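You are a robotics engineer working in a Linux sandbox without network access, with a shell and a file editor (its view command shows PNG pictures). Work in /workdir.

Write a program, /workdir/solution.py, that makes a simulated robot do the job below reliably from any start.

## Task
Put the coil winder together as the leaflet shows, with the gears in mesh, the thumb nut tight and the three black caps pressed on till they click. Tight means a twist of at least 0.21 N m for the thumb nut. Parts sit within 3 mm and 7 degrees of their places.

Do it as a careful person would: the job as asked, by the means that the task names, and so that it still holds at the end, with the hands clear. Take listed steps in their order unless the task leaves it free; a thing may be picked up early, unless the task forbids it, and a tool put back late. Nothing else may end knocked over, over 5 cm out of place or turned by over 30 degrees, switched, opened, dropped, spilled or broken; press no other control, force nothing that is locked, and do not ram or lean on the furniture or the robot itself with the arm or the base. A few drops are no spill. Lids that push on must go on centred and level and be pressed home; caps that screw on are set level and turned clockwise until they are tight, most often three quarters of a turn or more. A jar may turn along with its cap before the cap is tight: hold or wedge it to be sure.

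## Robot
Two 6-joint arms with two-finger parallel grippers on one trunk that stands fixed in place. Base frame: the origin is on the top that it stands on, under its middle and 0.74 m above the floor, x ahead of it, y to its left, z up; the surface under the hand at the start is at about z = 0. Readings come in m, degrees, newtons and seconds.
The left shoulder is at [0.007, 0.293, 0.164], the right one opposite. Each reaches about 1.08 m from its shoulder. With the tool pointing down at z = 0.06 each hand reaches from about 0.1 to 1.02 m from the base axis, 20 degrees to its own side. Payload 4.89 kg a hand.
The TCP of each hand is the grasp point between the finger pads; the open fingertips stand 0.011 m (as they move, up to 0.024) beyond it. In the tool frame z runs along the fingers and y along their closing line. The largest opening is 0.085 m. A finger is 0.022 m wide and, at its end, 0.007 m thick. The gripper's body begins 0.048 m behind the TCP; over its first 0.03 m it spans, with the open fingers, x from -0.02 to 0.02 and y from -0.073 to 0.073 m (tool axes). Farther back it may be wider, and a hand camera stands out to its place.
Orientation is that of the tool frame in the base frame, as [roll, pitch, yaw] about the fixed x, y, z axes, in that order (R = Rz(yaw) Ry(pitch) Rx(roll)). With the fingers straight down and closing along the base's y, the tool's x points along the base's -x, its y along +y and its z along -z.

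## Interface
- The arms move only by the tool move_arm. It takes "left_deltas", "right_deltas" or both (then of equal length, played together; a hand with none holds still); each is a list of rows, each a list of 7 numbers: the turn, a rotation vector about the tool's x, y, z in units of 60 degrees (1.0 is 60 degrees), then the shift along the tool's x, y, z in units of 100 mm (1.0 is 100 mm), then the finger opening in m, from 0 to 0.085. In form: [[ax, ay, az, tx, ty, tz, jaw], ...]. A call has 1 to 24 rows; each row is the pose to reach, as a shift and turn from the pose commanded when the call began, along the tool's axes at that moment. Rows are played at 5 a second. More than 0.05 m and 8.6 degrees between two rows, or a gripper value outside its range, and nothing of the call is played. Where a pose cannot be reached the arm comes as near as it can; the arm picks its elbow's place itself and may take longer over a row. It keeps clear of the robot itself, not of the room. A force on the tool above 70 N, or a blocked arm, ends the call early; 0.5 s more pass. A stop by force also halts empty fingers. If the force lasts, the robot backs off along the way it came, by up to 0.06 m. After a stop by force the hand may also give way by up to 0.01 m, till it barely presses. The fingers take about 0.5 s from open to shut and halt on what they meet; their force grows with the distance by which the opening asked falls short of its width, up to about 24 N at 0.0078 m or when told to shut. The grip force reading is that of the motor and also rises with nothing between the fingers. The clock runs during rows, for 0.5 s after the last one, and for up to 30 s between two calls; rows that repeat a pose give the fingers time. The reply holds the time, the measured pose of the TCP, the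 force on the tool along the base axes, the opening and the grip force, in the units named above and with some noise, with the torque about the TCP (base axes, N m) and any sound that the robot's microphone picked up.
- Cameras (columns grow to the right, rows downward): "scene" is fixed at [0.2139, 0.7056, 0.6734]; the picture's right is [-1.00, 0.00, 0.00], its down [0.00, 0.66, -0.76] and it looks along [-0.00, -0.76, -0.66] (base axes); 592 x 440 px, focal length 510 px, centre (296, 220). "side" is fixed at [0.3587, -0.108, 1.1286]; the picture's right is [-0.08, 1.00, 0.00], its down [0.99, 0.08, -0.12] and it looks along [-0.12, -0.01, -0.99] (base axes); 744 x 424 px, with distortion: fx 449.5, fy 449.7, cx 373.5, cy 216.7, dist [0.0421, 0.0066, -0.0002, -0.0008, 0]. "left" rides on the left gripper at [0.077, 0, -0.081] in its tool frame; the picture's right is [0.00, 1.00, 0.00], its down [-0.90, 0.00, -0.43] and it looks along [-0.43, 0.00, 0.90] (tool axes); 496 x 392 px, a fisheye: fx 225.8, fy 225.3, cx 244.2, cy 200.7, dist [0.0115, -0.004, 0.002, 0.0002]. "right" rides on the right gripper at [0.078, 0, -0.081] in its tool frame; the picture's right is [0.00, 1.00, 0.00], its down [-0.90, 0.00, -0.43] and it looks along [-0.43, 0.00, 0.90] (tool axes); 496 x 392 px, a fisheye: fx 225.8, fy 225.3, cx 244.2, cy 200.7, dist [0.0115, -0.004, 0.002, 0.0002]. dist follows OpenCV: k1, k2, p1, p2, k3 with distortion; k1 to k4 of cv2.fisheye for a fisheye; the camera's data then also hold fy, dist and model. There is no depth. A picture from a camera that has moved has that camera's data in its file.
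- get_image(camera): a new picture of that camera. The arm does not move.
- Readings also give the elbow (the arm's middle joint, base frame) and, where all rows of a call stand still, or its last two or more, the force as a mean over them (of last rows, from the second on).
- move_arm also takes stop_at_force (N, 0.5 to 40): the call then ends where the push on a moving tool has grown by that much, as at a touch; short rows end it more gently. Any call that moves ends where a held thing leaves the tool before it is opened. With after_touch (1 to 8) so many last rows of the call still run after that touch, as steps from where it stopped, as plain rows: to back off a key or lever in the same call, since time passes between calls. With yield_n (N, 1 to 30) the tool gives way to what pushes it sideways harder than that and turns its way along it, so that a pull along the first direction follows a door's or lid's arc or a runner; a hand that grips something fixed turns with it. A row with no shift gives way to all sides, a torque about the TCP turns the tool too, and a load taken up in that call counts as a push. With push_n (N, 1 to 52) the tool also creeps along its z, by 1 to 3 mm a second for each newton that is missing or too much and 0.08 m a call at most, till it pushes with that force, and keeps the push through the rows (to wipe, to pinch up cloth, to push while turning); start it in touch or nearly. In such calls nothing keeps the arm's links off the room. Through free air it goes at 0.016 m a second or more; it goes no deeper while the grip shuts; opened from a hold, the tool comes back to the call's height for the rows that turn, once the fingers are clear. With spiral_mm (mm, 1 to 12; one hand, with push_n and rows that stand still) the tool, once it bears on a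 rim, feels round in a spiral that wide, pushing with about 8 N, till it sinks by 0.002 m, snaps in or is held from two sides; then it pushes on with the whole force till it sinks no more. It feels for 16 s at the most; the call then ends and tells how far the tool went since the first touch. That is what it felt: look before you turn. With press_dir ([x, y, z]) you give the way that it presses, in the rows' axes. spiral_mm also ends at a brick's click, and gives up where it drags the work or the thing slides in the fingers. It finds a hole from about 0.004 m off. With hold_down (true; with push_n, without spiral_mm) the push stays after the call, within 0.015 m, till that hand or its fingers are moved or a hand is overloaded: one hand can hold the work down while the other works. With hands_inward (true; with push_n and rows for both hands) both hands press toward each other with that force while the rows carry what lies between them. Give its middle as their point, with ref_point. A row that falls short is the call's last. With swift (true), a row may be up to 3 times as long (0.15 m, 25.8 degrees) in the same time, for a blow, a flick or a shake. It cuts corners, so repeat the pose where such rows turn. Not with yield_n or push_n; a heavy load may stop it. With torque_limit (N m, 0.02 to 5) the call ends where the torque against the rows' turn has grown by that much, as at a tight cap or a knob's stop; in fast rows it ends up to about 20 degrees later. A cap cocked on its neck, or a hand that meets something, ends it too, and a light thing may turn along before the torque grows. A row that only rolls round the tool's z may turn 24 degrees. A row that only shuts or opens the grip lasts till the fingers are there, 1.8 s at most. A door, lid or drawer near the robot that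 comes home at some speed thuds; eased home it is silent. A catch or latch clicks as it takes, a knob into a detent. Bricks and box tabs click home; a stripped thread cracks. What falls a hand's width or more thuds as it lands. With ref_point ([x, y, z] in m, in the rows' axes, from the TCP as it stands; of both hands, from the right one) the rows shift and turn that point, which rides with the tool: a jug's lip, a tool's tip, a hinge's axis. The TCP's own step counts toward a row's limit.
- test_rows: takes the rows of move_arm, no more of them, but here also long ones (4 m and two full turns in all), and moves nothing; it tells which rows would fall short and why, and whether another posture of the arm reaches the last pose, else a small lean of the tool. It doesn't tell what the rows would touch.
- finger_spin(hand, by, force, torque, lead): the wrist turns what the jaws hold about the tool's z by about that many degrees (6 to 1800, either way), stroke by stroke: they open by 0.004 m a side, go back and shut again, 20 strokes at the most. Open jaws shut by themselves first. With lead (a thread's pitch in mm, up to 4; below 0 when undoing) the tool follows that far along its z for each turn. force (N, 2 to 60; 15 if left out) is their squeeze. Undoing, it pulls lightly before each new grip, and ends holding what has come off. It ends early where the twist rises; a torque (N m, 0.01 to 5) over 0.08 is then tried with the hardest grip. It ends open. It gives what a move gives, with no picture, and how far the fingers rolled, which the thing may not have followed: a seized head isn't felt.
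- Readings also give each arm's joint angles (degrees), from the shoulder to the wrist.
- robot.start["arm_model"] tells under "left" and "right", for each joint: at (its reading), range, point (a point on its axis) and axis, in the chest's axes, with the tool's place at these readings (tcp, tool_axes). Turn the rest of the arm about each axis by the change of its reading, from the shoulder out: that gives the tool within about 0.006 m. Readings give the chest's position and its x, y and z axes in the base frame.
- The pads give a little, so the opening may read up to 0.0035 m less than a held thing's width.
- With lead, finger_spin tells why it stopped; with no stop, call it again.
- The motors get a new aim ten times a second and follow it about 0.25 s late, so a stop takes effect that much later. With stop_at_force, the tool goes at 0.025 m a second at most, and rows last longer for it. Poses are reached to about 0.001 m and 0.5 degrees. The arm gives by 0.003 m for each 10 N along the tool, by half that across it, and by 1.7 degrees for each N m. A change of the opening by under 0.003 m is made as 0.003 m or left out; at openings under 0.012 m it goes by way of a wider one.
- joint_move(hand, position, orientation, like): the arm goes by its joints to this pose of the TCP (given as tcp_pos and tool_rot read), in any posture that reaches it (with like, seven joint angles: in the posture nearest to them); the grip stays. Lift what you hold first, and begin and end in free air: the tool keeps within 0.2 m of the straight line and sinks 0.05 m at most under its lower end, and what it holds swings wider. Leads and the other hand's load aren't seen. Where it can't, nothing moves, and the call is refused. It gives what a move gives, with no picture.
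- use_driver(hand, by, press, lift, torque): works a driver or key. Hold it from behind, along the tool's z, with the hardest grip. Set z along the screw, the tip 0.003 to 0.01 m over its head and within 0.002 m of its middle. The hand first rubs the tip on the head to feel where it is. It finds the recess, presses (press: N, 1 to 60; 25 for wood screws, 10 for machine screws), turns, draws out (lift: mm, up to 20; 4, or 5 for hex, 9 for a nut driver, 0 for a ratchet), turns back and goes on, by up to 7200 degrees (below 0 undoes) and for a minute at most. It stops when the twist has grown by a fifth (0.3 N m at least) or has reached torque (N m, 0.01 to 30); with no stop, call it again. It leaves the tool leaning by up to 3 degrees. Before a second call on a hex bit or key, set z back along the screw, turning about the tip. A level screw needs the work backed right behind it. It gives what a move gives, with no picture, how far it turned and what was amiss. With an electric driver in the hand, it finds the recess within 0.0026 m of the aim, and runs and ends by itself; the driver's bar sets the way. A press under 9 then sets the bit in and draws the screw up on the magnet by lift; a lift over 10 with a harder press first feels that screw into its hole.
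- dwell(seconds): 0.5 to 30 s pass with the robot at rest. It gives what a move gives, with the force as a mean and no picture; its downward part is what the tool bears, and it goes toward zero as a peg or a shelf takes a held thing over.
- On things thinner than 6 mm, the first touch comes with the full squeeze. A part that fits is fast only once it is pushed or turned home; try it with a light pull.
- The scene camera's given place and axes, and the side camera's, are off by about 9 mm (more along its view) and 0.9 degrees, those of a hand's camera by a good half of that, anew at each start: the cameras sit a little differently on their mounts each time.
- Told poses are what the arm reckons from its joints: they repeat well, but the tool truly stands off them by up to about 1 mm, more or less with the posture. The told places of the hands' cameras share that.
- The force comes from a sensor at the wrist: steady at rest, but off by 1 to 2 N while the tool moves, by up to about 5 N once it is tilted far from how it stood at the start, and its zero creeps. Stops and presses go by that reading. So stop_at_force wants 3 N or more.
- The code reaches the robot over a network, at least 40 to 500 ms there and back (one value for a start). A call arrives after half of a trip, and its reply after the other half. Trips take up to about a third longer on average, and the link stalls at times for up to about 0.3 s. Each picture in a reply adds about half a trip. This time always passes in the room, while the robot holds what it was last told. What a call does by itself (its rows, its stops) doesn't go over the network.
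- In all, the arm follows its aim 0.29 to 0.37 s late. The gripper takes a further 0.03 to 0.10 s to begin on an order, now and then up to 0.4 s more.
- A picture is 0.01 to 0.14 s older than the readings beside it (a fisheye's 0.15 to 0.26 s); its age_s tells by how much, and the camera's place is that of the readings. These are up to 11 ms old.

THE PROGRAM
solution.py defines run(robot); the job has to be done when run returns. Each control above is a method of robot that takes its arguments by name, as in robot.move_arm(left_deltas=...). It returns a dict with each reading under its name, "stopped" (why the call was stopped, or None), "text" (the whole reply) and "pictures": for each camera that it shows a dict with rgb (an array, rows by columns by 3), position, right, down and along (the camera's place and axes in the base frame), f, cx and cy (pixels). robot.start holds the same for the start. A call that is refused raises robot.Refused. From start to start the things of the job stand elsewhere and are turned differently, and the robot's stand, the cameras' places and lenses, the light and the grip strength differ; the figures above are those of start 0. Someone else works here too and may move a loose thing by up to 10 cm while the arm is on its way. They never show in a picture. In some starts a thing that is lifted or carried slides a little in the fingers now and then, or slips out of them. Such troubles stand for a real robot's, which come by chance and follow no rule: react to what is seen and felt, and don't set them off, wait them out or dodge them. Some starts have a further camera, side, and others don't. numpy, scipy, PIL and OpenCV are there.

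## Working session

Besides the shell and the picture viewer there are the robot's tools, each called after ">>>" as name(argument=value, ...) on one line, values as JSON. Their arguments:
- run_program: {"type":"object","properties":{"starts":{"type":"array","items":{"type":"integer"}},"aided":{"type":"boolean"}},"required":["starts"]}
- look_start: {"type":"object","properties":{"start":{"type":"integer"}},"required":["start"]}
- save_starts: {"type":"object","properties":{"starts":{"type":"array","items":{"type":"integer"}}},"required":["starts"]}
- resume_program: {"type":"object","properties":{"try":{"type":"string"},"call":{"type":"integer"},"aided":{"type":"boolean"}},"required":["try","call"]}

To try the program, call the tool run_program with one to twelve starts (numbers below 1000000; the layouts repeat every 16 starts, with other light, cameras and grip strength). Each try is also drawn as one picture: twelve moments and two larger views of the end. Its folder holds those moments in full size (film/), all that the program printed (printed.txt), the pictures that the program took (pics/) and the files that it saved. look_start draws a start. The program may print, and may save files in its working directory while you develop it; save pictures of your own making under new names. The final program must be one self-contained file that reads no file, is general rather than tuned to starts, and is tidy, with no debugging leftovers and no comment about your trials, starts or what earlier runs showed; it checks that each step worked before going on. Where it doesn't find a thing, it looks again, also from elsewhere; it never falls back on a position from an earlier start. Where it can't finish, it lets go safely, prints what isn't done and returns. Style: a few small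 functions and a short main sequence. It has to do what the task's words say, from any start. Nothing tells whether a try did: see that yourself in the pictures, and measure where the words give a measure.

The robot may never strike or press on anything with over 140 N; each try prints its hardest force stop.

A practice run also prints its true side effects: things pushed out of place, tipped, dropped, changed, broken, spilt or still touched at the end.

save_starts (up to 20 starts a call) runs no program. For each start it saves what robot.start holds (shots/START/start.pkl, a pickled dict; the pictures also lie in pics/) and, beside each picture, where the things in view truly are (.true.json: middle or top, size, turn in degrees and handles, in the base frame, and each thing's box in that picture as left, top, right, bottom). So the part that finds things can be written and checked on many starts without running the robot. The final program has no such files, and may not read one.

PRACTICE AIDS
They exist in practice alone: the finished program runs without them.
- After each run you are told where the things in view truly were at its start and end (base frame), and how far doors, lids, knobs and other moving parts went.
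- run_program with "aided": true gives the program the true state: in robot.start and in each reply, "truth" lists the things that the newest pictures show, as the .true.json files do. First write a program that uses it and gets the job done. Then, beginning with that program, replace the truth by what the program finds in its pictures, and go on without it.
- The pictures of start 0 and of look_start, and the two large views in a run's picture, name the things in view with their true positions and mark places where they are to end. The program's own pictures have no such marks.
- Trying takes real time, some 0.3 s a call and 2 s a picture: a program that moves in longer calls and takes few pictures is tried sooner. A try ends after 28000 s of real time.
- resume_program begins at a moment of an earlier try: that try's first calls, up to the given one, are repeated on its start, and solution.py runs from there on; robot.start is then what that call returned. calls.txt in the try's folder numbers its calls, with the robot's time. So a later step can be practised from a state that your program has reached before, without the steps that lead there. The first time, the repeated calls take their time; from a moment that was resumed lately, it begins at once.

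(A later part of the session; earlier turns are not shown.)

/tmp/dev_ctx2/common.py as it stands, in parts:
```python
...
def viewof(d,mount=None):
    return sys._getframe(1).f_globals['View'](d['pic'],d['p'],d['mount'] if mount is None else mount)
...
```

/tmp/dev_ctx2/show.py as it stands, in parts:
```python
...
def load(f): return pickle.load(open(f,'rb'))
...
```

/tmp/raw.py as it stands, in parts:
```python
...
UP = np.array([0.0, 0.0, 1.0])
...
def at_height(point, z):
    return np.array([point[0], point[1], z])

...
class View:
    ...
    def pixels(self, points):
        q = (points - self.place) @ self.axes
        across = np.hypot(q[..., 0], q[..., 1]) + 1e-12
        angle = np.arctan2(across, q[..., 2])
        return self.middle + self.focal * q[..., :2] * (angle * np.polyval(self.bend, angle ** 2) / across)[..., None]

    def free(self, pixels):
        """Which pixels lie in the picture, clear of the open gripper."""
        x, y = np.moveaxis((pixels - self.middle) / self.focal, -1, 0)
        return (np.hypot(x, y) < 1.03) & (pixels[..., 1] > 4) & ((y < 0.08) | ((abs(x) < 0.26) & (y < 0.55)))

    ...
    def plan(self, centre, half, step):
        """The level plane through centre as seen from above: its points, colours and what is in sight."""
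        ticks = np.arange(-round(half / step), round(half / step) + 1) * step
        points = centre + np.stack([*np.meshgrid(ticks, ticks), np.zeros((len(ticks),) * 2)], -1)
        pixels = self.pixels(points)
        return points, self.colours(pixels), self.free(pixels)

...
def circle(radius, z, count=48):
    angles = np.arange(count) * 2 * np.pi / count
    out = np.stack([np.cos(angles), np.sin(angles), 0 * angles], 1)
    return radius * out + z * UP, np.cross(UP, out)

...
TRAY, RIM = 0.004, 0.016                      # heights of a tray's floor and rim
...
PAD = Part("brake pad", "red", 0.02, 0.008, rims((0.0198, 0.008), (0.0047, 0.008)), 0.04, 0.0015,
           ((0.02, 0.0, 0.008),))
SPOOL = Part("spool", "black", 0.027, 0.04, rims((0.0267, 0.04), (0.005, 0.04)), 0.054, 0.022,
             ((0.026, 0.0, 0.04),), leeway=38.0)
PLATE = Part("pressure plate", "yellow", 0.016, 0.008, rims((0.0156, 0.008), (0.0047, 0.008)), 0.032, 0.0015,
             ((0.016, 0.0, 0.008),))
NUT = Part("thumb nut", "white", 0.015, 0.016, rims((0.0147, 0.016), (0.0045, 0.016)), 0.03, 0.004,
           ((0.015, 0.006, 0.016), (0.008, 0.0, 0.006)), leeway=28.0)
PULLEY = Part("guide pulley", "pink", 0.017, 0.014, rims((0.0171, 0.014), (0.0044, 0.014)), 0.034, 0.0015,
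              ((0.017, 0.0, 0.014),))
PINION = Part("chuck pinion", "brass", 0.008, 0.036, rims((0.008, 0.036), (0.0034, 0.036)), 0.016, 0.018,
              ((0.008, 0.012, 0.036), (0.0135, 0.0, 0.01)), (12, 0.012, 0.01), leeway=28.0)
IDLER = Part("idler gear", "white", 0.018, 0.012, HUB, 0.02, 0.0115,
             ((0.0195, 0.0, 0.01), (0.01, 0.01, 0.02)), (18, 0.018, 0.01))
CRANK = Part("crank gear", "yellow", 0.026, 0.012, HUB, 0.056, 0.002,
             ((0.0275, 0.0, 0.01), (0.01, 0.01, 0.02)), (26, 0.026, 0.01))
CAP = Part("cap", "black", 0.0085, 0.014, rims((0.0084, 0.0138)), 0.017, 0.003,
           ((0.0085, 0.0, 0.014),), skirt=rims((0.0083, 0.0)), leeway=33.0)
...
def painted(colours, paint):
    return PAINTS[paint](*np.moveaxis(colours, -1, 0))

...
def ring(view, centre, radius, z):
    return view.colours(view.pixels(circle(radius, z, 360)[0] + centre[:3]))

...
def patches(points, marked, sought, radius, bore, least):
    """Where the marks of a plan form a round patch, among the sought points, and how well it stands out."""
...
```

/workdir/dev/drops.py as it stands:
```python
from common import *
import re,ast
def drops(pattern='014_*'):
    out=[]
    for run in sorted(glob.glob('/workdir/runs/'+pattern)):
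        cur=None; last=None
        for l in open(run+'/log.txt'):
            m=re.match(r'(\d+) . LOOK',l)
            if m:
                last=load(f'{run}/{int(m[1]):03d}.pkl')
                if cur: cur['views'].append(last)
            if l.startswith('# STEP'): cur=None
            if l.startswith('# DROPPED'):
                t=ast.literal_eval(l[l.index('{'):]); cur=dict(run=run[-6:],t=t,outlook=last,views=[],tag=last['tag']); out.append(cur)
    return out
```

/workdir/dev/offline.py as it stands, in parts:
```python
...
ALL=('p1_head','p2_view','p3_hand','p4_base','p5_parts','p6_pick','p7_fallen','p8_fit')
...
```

```bash
cd /workdir/runs/028_start104; grep -n 'STEP idler' log.txt; awk '/STEP idler/{f=1} f' log.txt | cut -c1-220 | head -70
```

```text
248:# STEP idler gear
# STEP idler gear
227 r 590s travel<outlooks  p=[327.   13.7 135.2] y=89.8 t=0.1 F=[-0.5, -0.2, -0.1] Tz=0.02 w=85.1 g=0.0 
228 r 593s travel<outlooks  p=[ 370.6 -289.9  135.6] y=0.3 t=0.4 F=[-0.9, 0.4, 0.0] Tz=0.01 w=85.1 g=0.1 
229 r 595s travel<outlooks  p=[ 370.7 -289.7  300. ] y=-0.3 t=0.4 F=[-0.1, -0.1, -0.4] Tz=0.01 w=85.1 g=0.1 
230 r LOOK outlooks<standing 
# outlook [([0.221, -0.305, 0.004], np.float64(0.76)), ([0.323, -0.123, 0.0], np.float64(0.28)), ([0.578, -0.171, -0.0], np.float64(0.14))]
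232 r 599s travel<hover  p=[ 370.6 -290.9  110.3] y=-0.3 t=0.2 F=[-0.4, -0.4, 0.3] Tz=0.02 w=85.1 g=0.1 
233 r 601s travel<hover  p=[ 371.1 -290.7  110.1] y=35.5 t=15.9 F=[-0.7, 0.1, -0.5] Tz=0.04 w=85.1 g=0.1 
234 r 603s travel<hover  p=[ 235.9 -294.2  110.1] y=35.6 t=16.1 F=[-0.4, 0.6, -0.4] Tz=0.04 w=85.1 g=0.2 
235 r 605s hover<take_upright {'stop_at_force': 5} p=[ 236.7 -293.2   99.4] y=35.5 t=16.3 F=[-0.5, 0.5, -0.4] Tz=0.05 w=85.1 g=0.1 
236 r LOOK hover<take_upright 
# hover []
237 r 608s back_out<hover  p=[ 370.2 -289.5  134.7] y=35.5 t=16.3 F=[-0.7, 0.5, -0.7] Tz=0.05 w=85.1 g=0.1 
238 r 609s back_out<hover  p=[ 370.4 -289.9  135.4] y=35.6 t=0.2 F=[-0.8, -0.5, -0.3] Tz=0.02 w=85.1 g=0.0 
239 r 612s travel<outlooks  p=[398.8  30.1 135.5] y=0.4 t=0.1 F=[-0.5, -0.5, 0.0] Tz=0.02 w=85.1 g=0.1 
240 r 615s travel<outlooks  p=[399.7  29.1 300.6] y=-0.1 t=0.1 F=[-0.9, -0.3, -0.2] Tz=0.01 w=85.1 g=0.0 
241 r LOOK outlooks<standing 
# outlook [([0.263, 0.317, 0.0], np.float64(0.24)), ([0.275, 0.236, -0.0], np.float64(0.16))]
242 r 619s travel<outlooks  p=[400.1  29.9 299.4] y=89.8 t=0.1 F=[-0.6, -0.4, 0.2] Tz=0.02 w=85.1 g=0.0 
243 r LOOK outlooks<standing 
# outlook [([0.589, -0.159, 0.0], np.float64(0.26)), ([0.59, -0.121, 0.0], np.float64(0.14))]
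244 r 625s travel<outlooks  p=[400.4  29.9 299.2] y=-82.3 t=0.2 F=[-0.6, -0.1, 0.0] Tz=0.02 w=85.1 g=0.1 
245 r 627s travel<outlooks  p=[400.   29.8 300.1] y=-89.8 t=0.5 F=[-0.5, -0.1, 0.4] Tz=0.02 w=85.1 g=0.1 
246 r LOOK outlooks<standing 
# outlook [([0.59, 0.223, 0.0], np.float64(0.17))]
247 r 631s travel<outlooks  p=[ 368.7 -289.7  300.6] y=-90.2 t=0.1 F=[-0.9, 0.3, -0.3] Tz=0.02 w=85.1 g=0.1 
248 r LOOK outlooks<standing 
# outlook [([0.221, -0.305, 0.004], np.float64(0.66)), ([0.327, -0.121, 0.0], np.float64(0.23)), ([0.584, -0.161, -0.0], np.float64(0.16))]
250 r 634s travel<hover  p=[ 369.3 -289.7  109.9] y=-90.3 t=0.1 F=[-0.5, -0.2, 0.0] Tz=0.04 w=85.1 g=0.0 
251 r 638s travel<hover  p=[ 369.7 -290.8  110.5] y=36.0 t=16.2 F=[-0.7, 0.1, -0.5] Tz=0.04 w=85.1 g=0.0 
252 r 640s travel<hover  p=[ 236.9 -292.4  109.5] y=35.4 t=16.0 F=[-0.4, 0.4, -0.3] Tz=0.04 w=85.1 g=0.0 
253 r 642s hover<take_upright {'stop_at_force': 5} p=[ 236.4 -293.5   99.4] y=35.5 t=16.1 F=[-0.2, 0.4, -0.2] Tz=0.04 w=85.1 g=0.0 
254 r LOOK hover<take_upright 
# hover []
255 r 645s back_out<hover  p=[ 370.4 -289.8  135.3] y=35.5 t=16.1 F=[-0.8, 0.6, -0.9] Tz=0.06 w=85.1 g=0.1 
256 r 646s back_out<hover  p=[ 370.1 -289.4  135.4] y=35.4 t=0.1 F=[-0.7, 0.2, 0.4] Tz=0.02 w=85.1 g=0.2 
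257 r 649s travel<outlooks  p=[ 370.  -289.9  135.1] y=90.5 t=0.4 F=[-0.5, -0.4, -0.3] Tz=0.02 w=85.1 g=0.0 
258 r 651s travel<outlooks  p=[ 370.1 -289.9  300.4] y=89.9 t=0.5 F=[-0.5, -0.5, -0.3] Tz=0.01 w=85.1 g=0.1 
259 r LOOK outlooks<standing 
# outlook [([0.222, -0.306, 0.004], np.float64(0.65)), ([0.33, -0.127, 0.0], np.float64(0.21)), ([0.584, -0.166, -0.0], np.float64(0.2))]
261 r 655s travel<hover  p=[ 370.2 -288.9  109.9] y=89.9 t=0.4 F=[-0.5, -0.4, 0.0] Tz=0.03 w=85.1 g=0.0 
262 r 658s travel<hover  p=[ 371.4 -289.3  109.6] y=35.1 t=16.0 F=[-0.6, 0.3, -0.7] Tz=0.04 w=85.1 g=0.0 
263 r 660s travel<hover  p=[ 236.8 -295.   109.7] y=35.1 t=15.9 F=[-0.4, 0.6, -0.5] Tz=0.04 w=85.1 g=0.0 
264 r 661s hover<take_upright {'stop_at_force': 5} p=[ 236.8 -295.    99.2] y=35.2 t=16.2 F=[-0.5, 0.5, -0.7] Tz=0.05 w=85.1 g=0.1 
265 r LOOK hover<take_upright 
# hover []
266 r 664s back_out<hover  p=[ 370.  -289.1  135.5] y=35.2 t=16.2 F=[-0.8, 0.2, -0.5] Tz=0.04 w=85.1 g=0.1 
267 r 666s back_out<hover  p=[ 369.8 -289.6  135.5] y=35.2 t=0.3 F=[-0.5, -0.1, -0.1] Tz=0.02 w=85.1 g=0.1 
268 r 668s travel<outlooks  p=[ 370.  -289.8  135.4] y=-0.2 t=0.2 F=[-1.1, 0.0, -0.2] Tz=0.02 w=85.1 g=0.0 
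269 r 670s travel<outlooks  p=[ 369.7 -290.3  300.3] y=0.4 t=0.3 F=[-0.8, -0.6, -0.3] Tz=0.02 w=85.1 g=0.1 
270 r LOOK outlooks<strays 
271 r 674s travel<outlooks  p=[401.2  30.1 299.1] y=-0.1 t=0.3 F=[-0.9, -0.1, -0.3] Tz=0.02 w=85.1 g=0.1 
272 r LOOK outlooks<strays 
273 r 678s travel<outlooks  p=[399.6  29.4 298.6] y=90.1 t=0.4 F=[-0.8, -0.3, -0.2] Tz=0.02 w=85.1 g=0.0 
274 r LOOK outlooks<strays 
275 r 684s travel<outlooks  p=[400.3  29.6 299. ] y=-82.5 t=0.2 F=[-0.9, -0.4, 0.3] Tz=0.03 w=85.1 g=0.1 
276 r 685s travel<outlooks  p=[400.3  30.6 299. ] y=-90.0 t=0.3 F=[-1.1, -0.5, -0.5] Tz=0.02 w=85.1 g=0.0 
277 r LOOK outlooks<strays 
278 r 689s travel<outlooks  p=[ 370.1 -290.6  298.2] y=-89.9 t=0.2 F=[-0.5, -0.2, -0.2] Tz=0.03 w=85.1 g=0.0 
279 r LOOK outlooks<strays 
280 r 695s travel<outlooks  p=[ 370.3 -290.1  298.5] y=82.4 t=0.4 F=[-0.3, -0.4, 0.0] Tz=0.02 w=85.1 g=0.1 
281 r 697s travel<outlooks  p=[ 370.2 -290.1  298.6] y=89.8 t=0.4 F=[-0.7, -0.3, -0.1] Tz=0.02 w=85.1 g=0.1 
282 r LOOK outlooks<strays 
# stray [0.32  0.04  0.012] 0.22
284 r 701s travel<views_round  p=[ 370.5 -289.7  134.5] y=89.8 t=0.4 F=[-0.4, -0.3, -0.1] Tz=0.02 w=85.1 g=0.1 
285 r 706s travel<views_round  p=[308.1  56.6 136.1] y=-54.6 t=0.4 F=[-0.5, -0.4, -0.3] Tz=0.03 w=85.1 g=0.1 
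286 r 708s travel<views_round  p=[309.2  55.6  64.9] y=-54.5 t=0.3 F=[-0.6, -0.3, 0.2] Tz=0.03 w=85.1 g=0.1 
287 r LOOK views_round<righted 
289 r 711s travel<views_round  p=[309.2  55.8 135.6] y=-54.5 t=0.3 F=[-0.6, -0.6, 0.1] Tz=0.02 w=85.1 g=0.1 
290 r 715s travel<views_round  p=[310.3  21.8 134.8] y=60.7 t=0.3 F=[-0.4, 0.0, -0.3] Tz=0.03 w=85.1 g=0.0 
```

```bash
cd /workdir/runs; for r in 028_start100 028_start101 028_start103; do echo == $r; grep -n -B7 -A1 TROUBLE $r/log.txt | cut -c1-230; done | head -70
```

```text
== 028_start100
152-143 l 224s hover<take_upright {'stop_at_force': 5} p=[288.1 315.6  89.5] y=-24.4 t=4.2 F=[0.6, 0.4, -0.4] Tz=-0.01 w=85.2 g=0.0 
153-144 l LOOK hover<take_upright 
154-# hover [([0.2836, 0.3178, 0.004], np.float64(0.85))]
155-146 l 226s take<take_upright  p=[287.1 316.1  74.4] y=-24.9 t=3.7 F=[0.1, 0.1, -0.4] Tz=-0.01 w=46.4 g=0.0 
156-147 l 229s take<take_upright {'stop_at_force': 5} p=[284.4 317.7  29. ] y=-24.4 t=3.9 F=[0.7, 0.5, 0.3] Tz=-0.01 w=46.4 g=0.1 
157-148 l 230s grip<close_on  p=[284.3 317.7  29. ] y=-24.4 t=3.9 F=[0.0, 0.8, 0.1] Tz=-0.01 w=31.6 g=22.5 
158-149 l 231s rise<back_out  p=[284.2 317.4 101. ] y=-24.4 t=4.2 F=[-0.1, 0.2, -0.7] Tz=-0.03 w=18.4 g=0.0 stopped in row 4 (left hand): the held thing left the tool;  is now the measured one
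159:# TROUBLE pressure plate stopped in row 4 (left hand): the held thing left the tool; the commanded pose is now the measured one
160-150 l 233s grip<release  p=[284.3 317.4 100.8] y=-24.4 t=4.3 F=[-0.4, 0.6, -1.0] Tz=-0.03 w=32.4 g=0.2 
--
454-434 r 871s rise<release  p=[327.2 -16.3 111.2] y=109.8 t=0.3 F=[0.2, -0.4, -1.6] Tz=-0.01 w=33.6 g=0.0 
455-435 r 873s travel<on_post  p=[327.3 -16.3 109.8] y=90.1 t=0.1 F=[0.8, -0.9, -1.2] Tz=0.0 w=84.8 g=0.2 
456-436 r LOOK on_post<fit idler gear [327, -16, 26] yaw 3.0 tilt 0
457-# on post [0.5577 0.0247] seat 0.0158
458-437 r 874s take<retake  p=[327.3 -17.2 105. ] y=90.1 t=0.1 F=[0.8, -0.4, -0.8] Tz=0.01 w=34.0 g=0.0 
459-438 r 877s take<retake {'stop_at_force': 5} p=[327.3 -17.   60.6] y=90.1 t=0.1 F=[0.3, -0.1, -0.9] Tz=0.0 w=34.0 g=0.1 
460-439 r 883s grip<close_on  p=[327.  -16.8  60.6] y=89.7 t=0.4 F=[-1.7, 0.2, -0.9] Tz=-0.01 w=8.0 g=4.7 
461:# TROUBLE idler gear it is not in the hand
462-440 r 884s grip<release  p=[327.  -16.8  60.6] y=89.7 t=0.4 F=[0.4, -0.6, -0.4] Tz=0.0 w=22.0 g=0.1 
== 028_start101
144-135 l 215s travel<hover  p=[329.7 227.1 134.6] y=-35.4 t=0.1 F=[-0.1, 0.5, 0.1] Tz=-0.01 w=85.3 g=0.1 
145-136 l 216s travel<hover  p=[281.3 237.2 136. ] y=-39.4 t=0.2 F=[0.5, 0.8, 0.7] Tz=0.0 w=85.3 g=0.2 
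146-137 l 219s hover<take_upright {'stop_at_force': 5} p=[280.8 236.8  88.4] y=-39.9 t=0.2 F=[-0.6, 0.6, 0.7] Tz=0.0 w=85.3 g=0.0 
147-138 l LOOK hover<take_upright 
148-# hover [([0.2806, 0.2375, 0.004], np.float64(0.88))]
149-140 l 220s take<take_upright  p=[280.8 238.1  73.7] y=-39.4 t=0.4 F=[-0.5, 0.0, 0.7] Tz=0.01 w=46.3 g=0.0 
150-141 l 223s take<take_upright {'stop_at_force': 5} p=[281.1 237.4  33.6] y=-39.6 t=0.4 F=[-0.3, 0.3, 1.6] Tz=0.01 w=46.3 g=0.2 stopped in row 3 (left hand): FORCE
151:# TROUBLE pressure plate the fingers met something beside it
152-142 l 224s grip<release  p=[281.1 237.5  33.6] y=-39.5 t=0.3 F=[-0.1, 0.6, 0.2] Tz=0.0 w=60.3 g=0.0 
== 028_start103
94-87 l 167s travel<hover  p=[274.8 358.3 109.8] y=-15.9 t=16.2 F=[0.0, -0.3, 0.3] Tz=-0.02 w=84.8 g=0.0 
95-88 l 169s hover<take_upright {'stop_at_force': 5} p=[274.8 357.9  87.9] y=-15.9 t=15.9 F=[-0.6, 0.2, 0.2] Tz=0.0 w=84.8 g=0.1 
96-89 l LOOK hover<take_upright 
97-# hover [([0.2564, 0.364, 0.004], np.float64(0.9))]
98-91 l 172s take<take_upright  p=[270.2 360.2  73.8] y=-16.0 t=16.2 F=[0.0, -0.3, 0.5] Tz=-0.02 w=54.0 g=0.0 
99-92 l 175s take<take_upright {'stop_at_force': 5} p=[258.4 363.3  29.3] y=-15.9 t=15.9 F=[-0.1, -0.1, 0.7] Tz=0.0 w=54.0 g=0.0 
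100-93 l 177s grip<close_on  p=[258.6 363.3  29.8] y=-15.9 t=15.9 F=[-0.1, -0.4, 0.6] Tz=-0.02 w=37.6 g=0.6 stopped in row 3 (left hand): the held thing left the tool;  is now the measured one
101:# TROUBLE brake pad it is not in the hand
102-94 l 179s grip<release  p=[258.6 363.3  29.7] y=-15.9 t=15.9 F=[-0.4, -0.2, 0.6] Tz=-0.01 w=51.2 g=0.1 
--
378-353 r 839s rise<release  p=[327.  -17.4 112.5] y=110.2 t=0.2 F=[1.0, 0.1, 0.4] Tz=-0.04 w=33.6 g=0.2 
379-354 r 841s travel<on_post  p=[326.6 -16.8 109.6] y=90.1 t=0.2 F=[0.4, -0.3, 0.5] Tz=-0.01 w=85.2 g=0.0 
380-355 r LOOK on_post<fit idler gear [327, -16, 26] yaw -47.0 tilt 0
381-# on post [0.5577 0.0291] seat 0.0158
382-356 r 844s take<retake  p=[326.7 -16.8 109.5] y=89.8 t=0.3 F=[0.2, -0.1, -0.1] Tz=0.01 w=34.0 g=0.1 
383-357 r 847s take<retake {'stop_at_force': 5} p=[326.  -16.9  65.1] y=89.8 t=0.2 F=[0.2, 0.4, 0.5] Tz=0.0 w=34.0 g=0.1 
384-358 r 849s grip<close_on  p=[326.9 -16.8  65.4] y=89.8 t=0.1 F=[3.1, 2.2, 0.1] Tz=0.01 w=8.0 g=28.2 
385:# TROUBLE idler gear it is not in the hand
386-359 r 850s grip<release  p=[325.7 -17.2  65.4] y=89.8 t=0.1 F=[0.6, 0.3, -0.2] Tz=0.0 w=21.6 g=0.1 
```

```bash
cd /workdir/dev; cat common.py offline.py show.sh t35.py t32.py | head -150
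```

```text
import sys,pickle,json,glob,os,time; sys.path.insert(0,'/workdir/dev')
from show import *
np.set_printoptions(suppress=True,precision=4,linewidth=200)
STARTS=[1,2,3,4,5,6,8,9,10,11,13,15]
def use(*names):
    g=sys._getframe(1).f_globals
    for f in names or ('p1_head','p2_view','p3_hand','p4_base','p5_parts'): exec(compile(open(f'/workdir/dev/{f}.py').read(),f,'exec'),g)
def crop(d,v,c,h=60,k=2):
    px=v.pixels(np.asarray(c,float)).round().astype(int)
    im=np.pad(d['pic']['rgb'],((h,h),(h,h),(0,0)))[px[1]:px[1]+2*h,px[0]:px[0]+2*h][::-1,::-1]
    return cv2.resize(im,None,fx=k,fy=k,interpolation=cv2.INTER_CUBIC)
def viewof(d,mount=None):
    return sys._getframe(1).f_globals['View'](d['pic'],d['p'],d['mount'] if mount is None else mount)
def overlay(d,v,c,outlines,h=40,k=6,col=(0,255,0)):
    px=v.pixels(np.asarray(c,float)).round().astype(int)
    im=np.pad(d['pic']['rgb'],((h,h),(h,h),(0,0)))[px[1]:px[1]+2*h,px[0]:px[0]+2*h]
    im=cv2.resize(im,None,fx=k,fy=k,interpolation=cv2.INTER_CUBIC)
    for P in outlines:
        for q in (v.pixels(P)-px+h+0.5)*k: cv2.circle(im,(int(q[0]),int(q[1])),1,col,-1)
    return im[::-1,::-1]
def truth(d,name): return [t for t in d['truth'] if t['name']==name]
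from drops import *
ALL=('p1_head','p2_view','p3_hand','p4_base','p5_parts','p6_pick','p7_fallen','p8_fit')
def fake_hand(d,g,done=0):
    h=g['Hand'].__new__(g['Hand']); h.side=d['side']; h.outward=1 if h.side=='left' else -1
    h.root=np.array([0.007,0.293*h.outward,0]); h.home=np.array([0.37,0.025+0.315*h.outward,0.3])
    h.base=d['base']; h.columns={}; h.bench=g['Bench'](); h.mishap=None; h.misses=[]; h.may_go=lambda m:True; h.mount=d['mount']
    g['map_winder'](h,g['STEPS'][:done]); return h
show () 
{ 
    awk -v a=$2 -v b=$3 '/^[0-9]/{n=$1} n>=a && n<=b' ../runs/$1/log.txt | grep -v "^# outlook" | sed -E 's/np.float64//g; s/; the commanded.*//' | cut -c1-${4:-190};
    echo
}
from offline import *
use(*ALL)
def row(run,ns,c,h=80):
    ims=[]
    for n in ns:
        d=load(f'/workdir/runs/{run}/{n:03d}.pkl'); ims.append(crop(d,viewof(d),c,h,2))
    return np.hstack(ims)
if __name__=='__main__':
    cv2.imwrite('/workdir/v/a.png',np.vstack([row('025_start13',(376,381,387,392),[0.292,0.185,0.011])])[...,::-1])
# on_post offline over all saved pictures
from common import *
use(*('p1_head','p2_view','p3_hand','p4_base','p5_parts','p6_pick','p7_fallen','p8_fit'))
NAMES={'brake pad':'brake pad','spool':'wire spool','cap':'push cap','mandrel':'winding mandrel'}
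last=[None]
def note(*a): last[0]=a
bad=0;tot=0
for run in sorted(glob.glob('/workdir/runs/0[12][0-9]_start*')):
    for f in sorted(glob.glob(run+'/[0-9]*.pkl'),key=lambda f:int(os.path.basename(f)[:-4])):
        d=pickle.load(open(f,'rb'))
        if 'on_post' not in d.get('who',[]) or not d.get('truth') or not d.get('tag'): continue
        v=viewof(d); b=d['base']
        for k,s in enumerate(STEPS):
            post=b[:3]+turn(b[3]).apply(s.post)
            if s.part.name!=d['tag'] or apart(post,d['p'])>0.006: continue
            ts=[t for t in d['truth'] if t['name']==NAMES.get(s.part.name,s.part.name) and apart(t['centre'],post)<0.004 and t['centre'][2]>s.seat-0.003]
            if s.part is PAD and s.seat<0.03 and any(t['name']=='wire spool' and apart(t['centre'],post)<0.004 for t in d['truth']): continue
            if s.part is PAD and s.seat>0.03 and not any(t['name']=='wire spool' and apart(t['centre'],post)<0.004 for t in d['truth']): continue
            h=height_in(v,s,post); tot+=1
            if s.part in (CAP,MANDREL) and 0.4<last[0][1]<0.9: print('near',f[14:],bool(ts),last[0][1])
            if bool(ts)!=bool(h): bad+=1; print(f[14:],s.part.name,[t['centre'] for t in ts],h,last[0])
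print(bad,tot)
```

```bash
cd /workdir/dev; cat > t40.py <<'EOF'
from offline import *
use(*ALL)
def note(*a): pass
ims=[]
for run,n in (('028_start104',236),('028_start100',436),('028_start103',355)):
    d=load(f'/workdir/runs/{run}/{n:03d}.pkl'); ims.append(d['pic']['rgb'])
cv2.imwrite('/workdir/v/a.png',np.hstack(ims)[...,::-1])
d=load('/workdir/runs/028_start104/236.pkl'); v=viewof(d)
c=np.array([0.221,-0.305,0.004])
points, colours, seen = v.plan(at_height(c, TRAY + IDLER.face), 0.16, 0.0012)
print([ (f.round(3),s) for f,s in patches(points, seen & painted(colours,'white'), seen, IDLER.radius,0.004,0.1)][:4])
for r,z in ((0.007,0.02),(0.014,0.01),(0.03,0.0),(0.048,0)):
    print(r,np.percentile(ring(v,c,r,z),[10,50,90],axis=0).round().tolist(), painted(ring(v,c,r,z),'white').mean(), painted(ring(v,c,r,z),'ground').mean())
EOF
python t40.py
```

```text
[(array([ 0.22 , -0.305,  0.016]), np.float32(0.29545453)), (array([ 0.183, -0.253,  0.016]), np.float32(0.12476551))]
0.007 [[193.0, 179.0, 149.0], [196.0, 183.0, 151.0], [205.0, 193.0, 162.0]] 0.0 0.0
0.014 [[109.0, 102.0, 87.0], [166.0, 155.0, 133.0], [182.0, 170.0, 146.0]] 0.15555555555555556 0.0
0.03 [[41.0, 87.0, 161.0], [52.0, 105.0, 198.0], [68.0, 117.0, 210.0]] 0.0 1.0
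0.048 [[37.0, 92.0, 182.0], [55.0, 114.0, 213.0], [76.0, 129.0, 231.0]] 0.0 1.0
```

View /workdir/v/a.png

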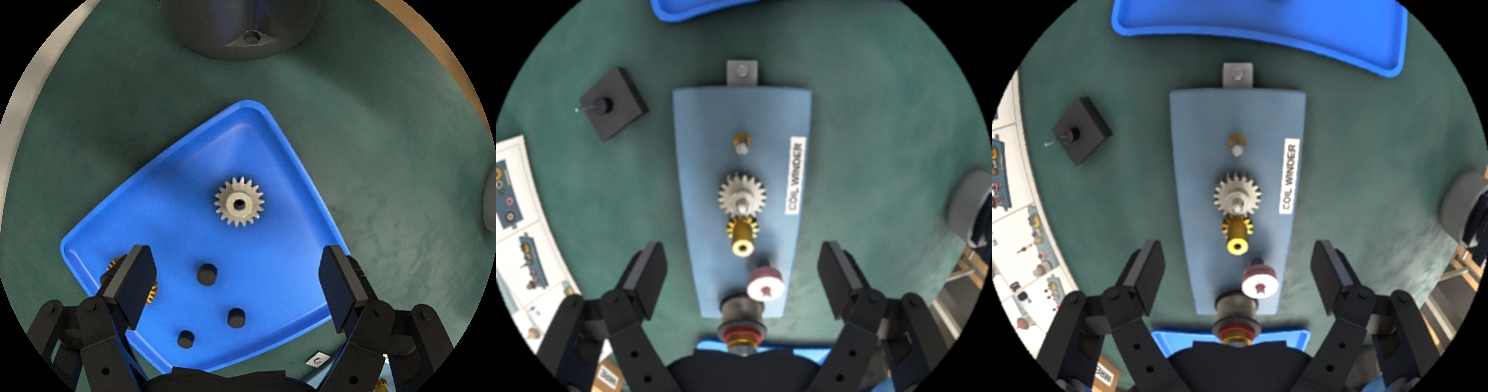

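```bash
cd /workdir/dev; cat > t41.py <<'EOF'
from offline import *
use(*ALL)
def note(*a): pass
NAMES={'brake pad':PAD,'wire spool':SPOOL,'pressure plate':PLATE,'thumb nut':NUT,'guide pulley':PULLEY,'chuck pinion':PINION,'idler gear':IDLER,'crank gear':CRANK,'push cap':CAP}
H={'brake pad':.004,'wire spool':.02,'pressure plate':.004,'thumb nut':.008,'guide pulley':.007,'chuck pinion':.018,'idler gear':.01,'crank gear':.019,'push cap':.007}
rows=[]
for run in sorted(glob.glob('/workdir/runs/0[012][0-9]_start*')):
    for f in sorted(glob.glob(run+'/[0-9]*.pkl'),key=lambda f:int(os.path.basename(f)[:-4])):
        try: d=pickle.load(open(f,'rb'))
        except Exception: continue
        if not isinstance(d,dict) or not d.get('truth') or d.get('base') is None or 'mount' not in d or len(d['mount'])!=6: continue
        if int(os.path.basename(f)[:-4])>620: continue
        v=viewof(d); rgb=v.rgb
        px=np.stack(np.meshgrid(np.arange(0,496,3),np.arange(0,392,3)),-1); c=rgb[px[...,1],px[...,0]]; fr=v.free(px)
        m=fr&painted(c,'mat')&(c[...,1]>30)
        mat=np.median(c[m],0) if m.sum()>200 else np.full(3,np.nan)
        body=rgb[362:388,215:275].reshape(-1,3).mean(0)
        mean=c[np.hypot(*np.moveaxis((px-v.middle)/v.focal,-1,0))<1.03].mean(0)
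        blue=(fr&painted(c,'blue')).sum()/fr.sum()
        for t in d['truth']:
            p=NAMES.get(t['name'])
            if p is None or t['tilt']>3 or t['centre'][2]>0.026 and t['name']!='thumb nut': continue
            foot=np.array(t['centre'])-H[t['name']]*UP
            if foot[2]>0.006 or np.linalg.norm(foot-v.place)>0.45: continue
            pts=circle(0.65*p.radius,p.face,60)[0]+foot
            if not v.free(v.pixels(pts)).all(): continue
            col=np.median(v.colours(v.pixels(pts)),0)
            rows.append((f[14:],t['name'],d['side'],col,mat,body,mean,blue,np.linalg.norm(foot-v.place)))
pickle.dump(rows,open('/tmp/cols.pkl','wb')); print(len(rows))
EOF
time python t41.py
```

```text
6276
real	0m20.085s
user	0m12.336s
sys	0m3.184s
```

```bash
cd /workdir/dev; python -c "import matplotlib" 2>&1; cat > t42.py <<'EOF'
import pickle,numpy as np
np.set_printoptions(suppress=True,precision=2,linewidth=200)
rows=pickle.load(open('/tmp/cols.pkl','rb'))
names=sorted({r[1] for r in rows})
def ch(c): return np.stack([c[:,0]/c[:,1],c[:,2]/c[:,1]],1)
P=[0.5,5,50,95,99.5]
for n in names:
    R=[r for r in rows if r[1]==n and not np.isnan(r[4][0])]
    col=np.array([r[3] for r in R]); mat=np.array([r[4] for r in R]); body=np.array([r[5] for r in R]); mean=np.array([r[6] for r in R])
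    print(n,len(R),'g',np.percentile(col[:,1],P))
    for lab,x in (('raw',ch(col)),('/mat',ch(col)/ch(mat)*np.median(ch(mat),0)),('/body',ch(col)/ch(body)*np.median(ch(body),0))):
        print('   ',lab.ljust(6),'r/g',np.percentile(x[:,0],P),'b/g',np.percentile(x[:,1],P))
mat=np.array([r[4] for r in rows]); mat=mat[~np.isnan(mat[:,0])]
print('mat',np.percentile(ch(mat),P,axis=0).T, np.percentile(mat[:,1],P))
body=np.array([r[5] for r in rows]);print('body',np.percentile(ch(body),P,axis=0).T, np.percentile(body[:,1],P))
import collections
D=collections.defaultdict(list)
for r in rows:
    if r[1] in('idler gear','thumb nut'): D[r[0].split('/')[0].split('_')[1],r[2]].append(np.r_[ch(r[3][None])[0],ch(r[4][None])[0],r[7]])
for k,v in sorted(D.items()):
    v=np.array(v); print(k,len(v),'white',np.percentile(v[:,0],[0,100]),np.percentile(v[:,1],[0,100]),'mat',np.nanpercentile(v[:,2],[0,100]),np.nanpercentile(v[:,3],[0,100]),'blue',v[:,4].max().round(2))
EOF
python t42.py
```

```text
Traceback (most recent call last):
  File "<string>", line 1, in <module>
    import matplotlib
ModuleNotFoundError: No module named 'matplotlib'
brake pad 640 g [37.77 51.06 66.74 83.99 96.34]
    raw    r/g [0.99 2.37 2.52 2.67 2.76] b/g [0.9  0.93 0.98 1.08 1.15]
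    /mat   r/g [1.03 2.38 2.52 2.65 2.74] b/g [0.92 0.93 0.98 1.08 1.14]
    /body  r/g [1.   2.36 2.52 2.94 3.99] b/g [0.61 0.73 1.   1.1  1.15]
chuck pinion 192 g [ 80.68 100.16 153.63 245.44 253.45]
    raw    r/g [0.96 1.   1.26 1.36 1.41] b/g [0.35 0.37 0.43 0.81 0.95]
    /mat   r/g [0.98 1.02 1.26 1.35 1.39] b/g [0.36 0.37 0.42 0.82 0.96]
    /body  r/g [0.94 0.96 1.27 1.75 2.25] b/g [0.25 0.3  0.43 0.82 0.99]
crank gear 355 g [ 97.77 105.69 138.   197.25 217.59]
    raw    r/g [1.15 1.19 1.3  1.36 1.41] b/g [0.2  0.22 0.29 0.49 0.51]
    /mat   r/g [1.13 1.16 1.3  1.36 1.4 ] b/g [0.19 0.22 0.29 0.49 0.51]
    /body  r/g [1.13 1.17 1.29 1.47 1.56] b/g [0.18 0.2  0.29 0.49 0.51]
guide pulley 1047 g [ 36.68 143.12 218.67 254.86 255.  ]
    raw    r/g [0.94 1.   1.13 1.43 1.54] b/g [0.97 0.99 1.03 1.09 1.2 ]
    /mat   r/g [0.93 0.97 1.12 1.46 1.54] b/g [0.97 0.99 1.03 1.07 1.2 ]
    /body  r/g [0.89 0.95 1.13 1.55 1.92] b/g [0.71 0.82 1.03 1.13 1.17]
idler gear 408 g [114.08 132.85 184.76 238.1  247.86]
    raw    r/g [0.96 0.99 1.02 1.07 1.1 ] b/g [0.85 0.89 0.95 0.99 1.01]
    /mat   r/g [0.95 0.97 1.02 1.06 1.08] b/g [0.88 0.9  0.94 0.99 1.02]
    /body  r/g [0.96 0.97 1.02 1.18 1.68] b/g [0.58 0.73 0.96 1.02 1.04]
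pressure plate 775 g [ 61.81 109.68 234.68 254.95 255.  ]
    raw    r/g [0.97 1.   1.04 1.39 1.45] b/g [0.35 0.37 0.5  0.98 1.08]
    /mat   r/g [0.95 0.97 1.05 1.39 1.44] b/g [0.36 0.37 0.5  0.97 1.07]
    /body  r/g [0.89 0.94 1.08 1.45 1.62] b/g [0.27 0.32 0.51 0.97 1.14]
push cap 1908 g [ 30.97  40.9   61.76  90.64 101.3 ]
    raw    r/g [0.71 0.76 0.92 1.01 1.06] b/g [0.96 1.   1.22 1.64 1.77]
    /mat   r/g [0.71 0.76 0.92 1.02 1.06] b/g [0.96 1.   1.22 1.61 1.72]
    /body  r/g [0.71 0.76 0.9  1.12 1.41] b/g [0.71 0.83 1.24 1.68 1.79]
thumb nut 706 g [122.34 153.13 245.38 255.   255.  ]
    raw    r/g [0.96 0.97 1.   1.05 1.09] b/g [0.94 0.95 1.   1.03 1.06]
    /mat   r/g [0.93 0.95 1.01 1.07 1.09] b/g [0.94 0.96 1.   1.03 1.05]
    /body  r/g [0.89 0.93 1.   1.16 1.29] b/g [0.67 0.75 1.   1.08 1.1 ]
wire spool 245 g [ 37.48  48.89  73.67  96.25 110.72]
    raw    r/g [0.95 0.97 1.02 1.07 1.1 ] b/g [0.96 0.98 1.02 1.08 1.1 ]
    /mat   r/g [0.95 0.97 1.02 1.06 1.09] b/g [0.98 0.99 1.02 1.06 1.08]
    /body  r/g [0.94 0.97 1.02 1.15 1.22] b/g [0.73 0.78 1.03 1.11 1.17]
mat [[0.68 0.7  0.74 0.79 0.82]
 [0.89 0.92 0.95 0.98 1.01]] [ 61.  69.  96. 122. 138.]
body [[0.71 0.86 0.98 1.06 1.11]
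 [0.89 0.94 1.02 1.32 1.53]] [ 18.32  22.28  33.04  95.43 169.67]
('start0', 'left') 39 white [0.98 1.02] [0.98 1.05] mat [0.69 0.77] [0.94 0.98] blue 0.7
('start0', 'right') 5 white [0.99 1.02] [0.95 1.  ] mat [0.68 0.72] [0.97 0.99] blue 0.44
('start1', 'left') 59 white [0.96 1.  ] [0.97 1.07] mat [0.67 0.79] [0.95 0.99] blue 0.86
('start1', 'right') 76 white [1.   1.04] [0.88 0.96] mat [0.7  0.79] [0.93 0.97] blue 0.69
('start10', 'left') 84 white [1.   1.05] [0.94 1.01] mat [0.74 0.85] [0.91 0.95] blue 0.77
('start10', 'right') 37 white [0.98 1.05] [0.87 1.01] mat [0.69 0.79] [0.91 0.97] blue 0.57
('start100', 'left') 18 white [0.99 1.  ] [0.98 1.  ] mat [0.7  0.78] [0.94 0.96] blue 0.66
('start100', 'right') 5 white [1.02 1.06] [0.9  0.99] mat [0.71 0.75] [0.93 0.95] blue 0.35
('start101', 'left') 19 white [1.   1.02] [1.   1.04] mat [0.7  0.79] [0.95 0.98] blue 0.69
('start101', 'right') 4 white [1.02 1.03] [0.94 0.94] mat [0.72 0.73] [0.95 0.96] blue 0.41
('start103', 'left') 16 white [1.   1.06] [0.95 1.  ] mat [0.73 0.83] [0.91 0.94] blue 0.66
('start103', 'right') 5 white [1.04 1.07] [0.89 0.95] mat [0.74 0.77] [0.92 0.95] blue 0.34
('start104', 'left') 10 white [1.   1.06] [0.92 1.  ] mat [0.76 0.81] [0.89 0.9 ] blue 0.64
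('start104', 'right') 19 white [1.01 1.08] [0.84 0.93] mat [0.73 0.76] [0.88 0.9 ] blue 0.48
('start105', 'left') 12 white [1.02 1.04] [0.98 1.03] mat [0.73 0.8 ] [0.96 0.99] blue 0.59
('start105', 'right') 5 white [1.01 1.03] [0.97 0.99] mat [0.73 0.76] [1.   1.03] blue 0.37
('start11', 'left') 14 white [1.   1.01] [1.   1.01] mat [0.72 0.79] [0.95 0.96] blue 0.65
('start11', 'right') 17 white [0.99 1.01] [0.91 0.97] mat [0.68 0.76] [0.94 0.96] blue 0.51
('start12', 'left') 68 white [0.99 1.04] [0.95 1.02] mat [0.71 0.79] [0.92 0.96] blue 0.64
('start12', 'right') 5 white [1.05 1.06] [0.89 0.91] mat [0.74 0.77] [0.92 0.95] blue 0.39
('start13', 'left') 27 white [1.   1.05] [1.   1.04] mat [0.74 0.81] [0.96 0.99] blue 0.74
('start14', 'left') 26 white [1.   1.11] [0.92 1.  ] mat [0.76 0.81] [0.92 0.96] blue 0.66
('start14', 'right') 5 white [1.07 1.1 ] [0.92 0.94] mat [0.75 0.77] [0.93 0.95] blue 0.32
('start17', 'left') 10 white [1.01 1.08] [0.97 1.02] mat [0.76 0.84] [0.94 0.96] blue 0.64
('start17', 'right') 5 white [1.08 1.1 ] [0.92 0.95] mat [0.76 0.79] [0.95 0.96] blue 0.37
('start2', 'left') 10 white [1.   1.04] [0.97 1.  ] mat [0.74 0.8 ] [0.94 0.95] blue 0.67
('start2', 'right') 17 white [0.99 1.04] [0.91 1.  ] mat [0.71 0.75] [0.95 0.98] blue 0.43
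('start26', 'left') 22 white [0.99 1.02] [0.98 1.03] mat [0.73 0.81] [0.96 0.98] blue 0.66
('start26', 'right') 8 white [1.02 1.05] [0.94 1.  ] mat [0.72 0.77] [0.96 0.97] blue 0.37
('start3', 'left') 57 white [0.95 1.  ] [0.99 1.05] mat [0.69 0.79] [0.96 0.99] blue 0.68
('start3', 'right') 5 white [1.03 1.04] [0.92 0.94] mat [0.72 0.74] [0.95 0.96] blue 0.31
('start33', 'left') 10 white [1.   1.06] [0.99 1.01] mat [0.76 0.81] [0.94 0.96] blue 0.68
('start33', 'right') 5 white [1.06 1.08] [0.89 0.93] mat [0.74 0.78] [0.93 0.94] blue 0.35
('start4', 'left') 12 white [1.   1.09] [0.96 1.  ] mat [0.76 0.85] [0.91 0.94] blue 0.58
('start4', 'right') 17 white [0.95 1.04] [0.9  0.99] mat [0.7  0.73] [0.93 0.96] blue 0.47
('start5', 'left') 23 white [1.   1.04] [0.98 1.01] mat [0.72 0.8 ] [0.94 0.96] blue 0.64
('start5', 'right') 68 white [0.99 1.03] [0.92 0.99] mat [0.71 0.77] [0.96 0.99] blue 0.65
('start6', 'left') 47 white [0.99 1.04] [0.97 1.02] mat [0.71 0.77] [0.94 0.96] blue 0.67
('start6', 'right') 5 white [1.01 1.03] [0.92 0.96] mat [0.71 0.75] [0.94 0.96] blue 0.38
('start7', 'left') 84 white [0.97 1.01] [0.94 1.02] mat [0.68 0.77] [0.92 0.95] blue 0.77
('start7', 'right') 17 white [1.01 1.05] [0.87 0.93] mat [0.71 0.75] [0.9  0.92] blue 0.37
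('start8', 'left') 29 white [1.   1.09] [0.96 1.01] mat [0.75 0.82] [0.93 0.95] blue 0.68
('start8', 'right') 67 white [1.   1.08] [0.9  0.98] mat [0.71 0.78] [0.93 0.97] blue 0.6
('start9', 'left') 11 white [0.97 1.  ] [1.   1.03] mat [0.7  0.79] [0.97 1.  ] blue 0.6
('start9', 'right') 10 white [0.99 1.  ] [0.98 1.01] mat [0.7  0.74] [0.99 1.02] blue 0.39
```

>>> save_starts(starts=[200,201,202,203,204,205,206,207,208,209,210,211,212,213,214,215,216,217,218,219])

```text
shots/200: start.pkl, pics/000_scene.true.json, pics/000_right.true.json, pics/000_left.true.json, pics/000_side.true.json
shots/201: start.pkl, pics/000_scene.true.json, pics/000_right.true.json, pics/000_left.true.json, pics/000_side.true.json
shots/202: start.pkl, pics/000_scene.true.json, pics/000_right.true.json, pics/000_left.true.json, pics/000_side.true.json
shots/203: start.pkl, pics/000_scene.true.json, pics/000_right.true.json, pics/000_left.true.json, pics/000_side.true.json
shots/204: start.pkl, pics/000_scene.true.json, pics/000_right.true.json, pics/000_left.true.json, pics/000_side.true.json
shots/205: start.pkl, pics/000_scene.true.json, pics/000_right.true.json, pics/000_left.true.json, pics/000_side.true.json
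shots/206: start.pkl, pics/000_scene.true.json, pics/000_right.true.json, pics/000_left.true.json, pics/000_side.true.json
shots/207: start.pkl, pics/000_scene.true.json, pics/000_right.true.json, pics/000_left.true.json, pics/000_side.true.json
shots/208: start.pkl, pics/000_scene.true.json, pics/000_right.true.json, pics/000_left.true.json, pics/000_side.true.json
shots/209: start.pkl, pics/000_scene.true.json, pics/000_right.true.json, pics/000_left.true.json, pics/000_side.true.json
shots/210: start.pkl, pics/000_scene.true.json, pics/000_right.true.json, pics/000_left.true.json, pics/000_side.true.json
shots/211: start.pkl, pics/000_scene.true.json, pics/000_right.true.json, pics/000_left.true.json, pics/000_side.true.json
shots/212: start.pkl, pics/000_scene.true.json, pics/000_right.true.json, pics/000_left.true.json, pics/000_side.true.json
shots/213: start.pkl, pics/000_scene.true.json, pics/000_right.true.json, pics/000_left.true.json, pics/000_side.true.json
shots/214: start.pkl, pics/000_scene.true.json, pics/000_right.true.json, pics/000_left.true.json, pics/000_side.true.json
shots/215: start.pkl, pics/000_scene.true.json, pics/000_right.true.json, pics/000_left.true.json, pics/000_side.true.json
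shots/216: start.pkl, pics/000_scene.true.json, pics/000_right.true.json, pics/000_left.true.json, pics/000_side.true.json
shots/217: start.pkl, pics/000_scene.true.json, pics/000_right.true.json, pics/000_left.true.json, pics/000_side.true.json
shots/218: start.pkl, pics/000_scene.true.json, pics/000_right.true.json, pics/000_left.true.json, pics/000_side.true.json
shots/219: start.pkl, pics/000_scene.true.json, pics/000_right.true.json, pics/000_left.true.json, pics/000_side.true.json
```

>>> save_starts(starts=[220,221,222,223,224,225,226,227,228,229,230,231,232,233,234,235,236,237,238,239])

```text
shots/220: start.pkl, pics/000_scene.true.json, pics/000_right.true.json, pics/000_left.true.json, pics/000_side.true.json
shots/221: start.pkl, pics/000_scene.true.json, pics/000_right.true.json, pics/000_left.true.json, pics/000_side.true.json
shots/222: start.pkl, pics/000_scene.true.json, pics/000_right.true.json, pics/000_left.true.json, pics/000_side.true.json
shots/223: start.pkl, pics/000_scene.true.json, pics/000_right.true.json, pics/000_left.true.json, pics/000_side.true.json
shots/224: start.pkl, pics/000_scene.true.json, pics/000_right.true.json, pics/000_left.true.json, pics/000_side.true.json
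shots/225: start.pkl, pics/000_scene.true.json, pics/000_right.true.json, pics/000_left.true.json, pics/000_side.true.json
shots/226: start.pkl, pics/000_scene.true.json, pics/000_right.true.json, pics/000_left.true.json, pics/000_side.true.json
shots/227: start.pkl, pics/000_scene.true.json, pics/000_right.true.json, pics/000_left.true.json, pics/000_side.true.json
shots/228: start.pkl, pics/000_scene.true.json, pics/000_right.true.json, pics/000_left.true.json, pics/000_side.true.json
shots/229: start.pkl, pics/000_scene.true.json, pics/000_right.true.json, pics/000_left.true.json, pics/000_side.true.json
shots/230: start.pkl, pics/000_scene.true.json, pics/000_right.true.json, pics/000_left.true.json, pics/000_side.true.json
shots/231: start.pkl, pics/000_scene.true.json, pics/000_right.true.json, pics/000_left.true.json, pics/000_side.true.json
shots/232: start.pkl, pics/000_scene.true.json, pics/000_right.true.json, pics/000_left.true.json, pics/000_side.true.json
shots/233: start.pkl, pics/000_scene.true.json, pics/000_right.true.json, pics/000_left.true.json, pics/000_side.true.json
shots/234: start.pkl, pics/000_scene.true.json, pics/000_right.true.json, pics/000_left.true.json, pics/000_side.true.json
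shots/235: start.pkl, pics/000_scene.true.json, pics/000_right.true.json, pics/000_left.true.json, pics/000_side.true.json
shots/236: start.pkl, pics/000_scene.true.json, pics/000_right.true.json, pics/000_left.true.json, pics/000_side.true.json
shots/237: start.pkl, pics/000_scene.true.json, pics/000_right.true.json, pics/000_left.true.json, pics/000_side.true.json
shots/238: start.pkl, pics/000_scene.true.json, pics/000_right.true.json, pics/000_left.true.json, pics/000_side.true.json
shots/239: start.pkl, pics/000_scene.true.json, pics/000_right.true.json, pics/000_left.true.json, pics/000_side.true.json
```

>>> save_starts(starts=[240,241,242,243,244,245,246,247,248,249,250,251,252,253,254,255,256,257,258,259])

```text
shots/240: start.pkl, pics/000_scene.true.json, pics/000_right.true.json, pics/000_left.true.json, pics/000_side.true.json
shots/241: start.pkl, pics/000_scene.true.json, pics/000_right.true.json, pics/000_left.true.json, pics/000_side.true.json
shots/242: start.pkl, pics/000_scene.true.json, pics/000_right.true.json, pics/000_left.true.json, pics/000_side.true.json
shots/243: start.pkl, pics/000_scene.true.json, pics/000_right.true.json, pics/000_left.true.json, pics/000_side.true.json
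shots/244: start.pkl, pics/000_scene.true.json, pics/000_right.true.json, pics/000_left.true.json, pics/000_side.true.json
shots/245: start.pkl, pics/000_scene.true.json, pics/000_right.true.json, pics/000_left.true.json, pics/000_side.true.json
shots/246: start.pkl, pics/000_scene.true.json, pics/000_right.true.json, pics/000_left.true.json, pics/000_side.true.json
shots/247: start.pkl, pics/000_scene.true.json, pics/000_right.true.json, pics/000_left.true.json, pics/000_side.true.json
shots/248: start.pkl, pics/000_scene.true.json, pics/000_right.true.json, pics/000_left.true.json, pics/000_side.true.json
shots/249: start.pkl, pics/000_scene.true.json, pics/000_right.true.json, pics/000_left.true.json, pics/000_side.true.json
shots/250: start.pkl, pics/000_scene.true.json, pics/000_right.true.json, pics/000_left.true.json, pics/000_side.true.json
shots/251: start.pkl, pics/000_scene.true.json, pics/000_right.true.json, pics/000_left.true.json, pics/000_side.true.json
shots/252: start.pkl, pics/000_scene.true.json, pics/000_right.true.json, pics/000_left.true.json, pics/000_side.true.json
shots/253: start.pkl, pics/000_scene.true.json, pics/000_right.true.json, pics/000_left.true.json, pics/000_side.true.json
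shots/254: start.pkl, pics/000_scene.true.json, pics/000_right.true.json, pics/000_left.true.json, pics/000_side.true.json
shots/255: start.pkl, pics/000_scene.true.json, pics/000_right.true.json, pics/000_left.true.json, pics/000_side.true.json
shots/256: start.pkl, pics/000_scene.true.json, pics/000_right.true.json, pics/000_left.true.json, pics/000_side.true.json
shots/257: start.pkl, pics/000_scene.true.json, pics/000_right.true.json, pics/000_left.true.json, pics/000_side.true.json
shots/258: start.pkl, pics/000_scene.true.json, pics/000_right.true.json, pics/000_left.true.json, pics/000_side.true.json
shots/259: start.pkl, pics/000_scene.true.json, pics/000_right.true.json, pics/000_left.true.json, pics/000_side.true.json
```

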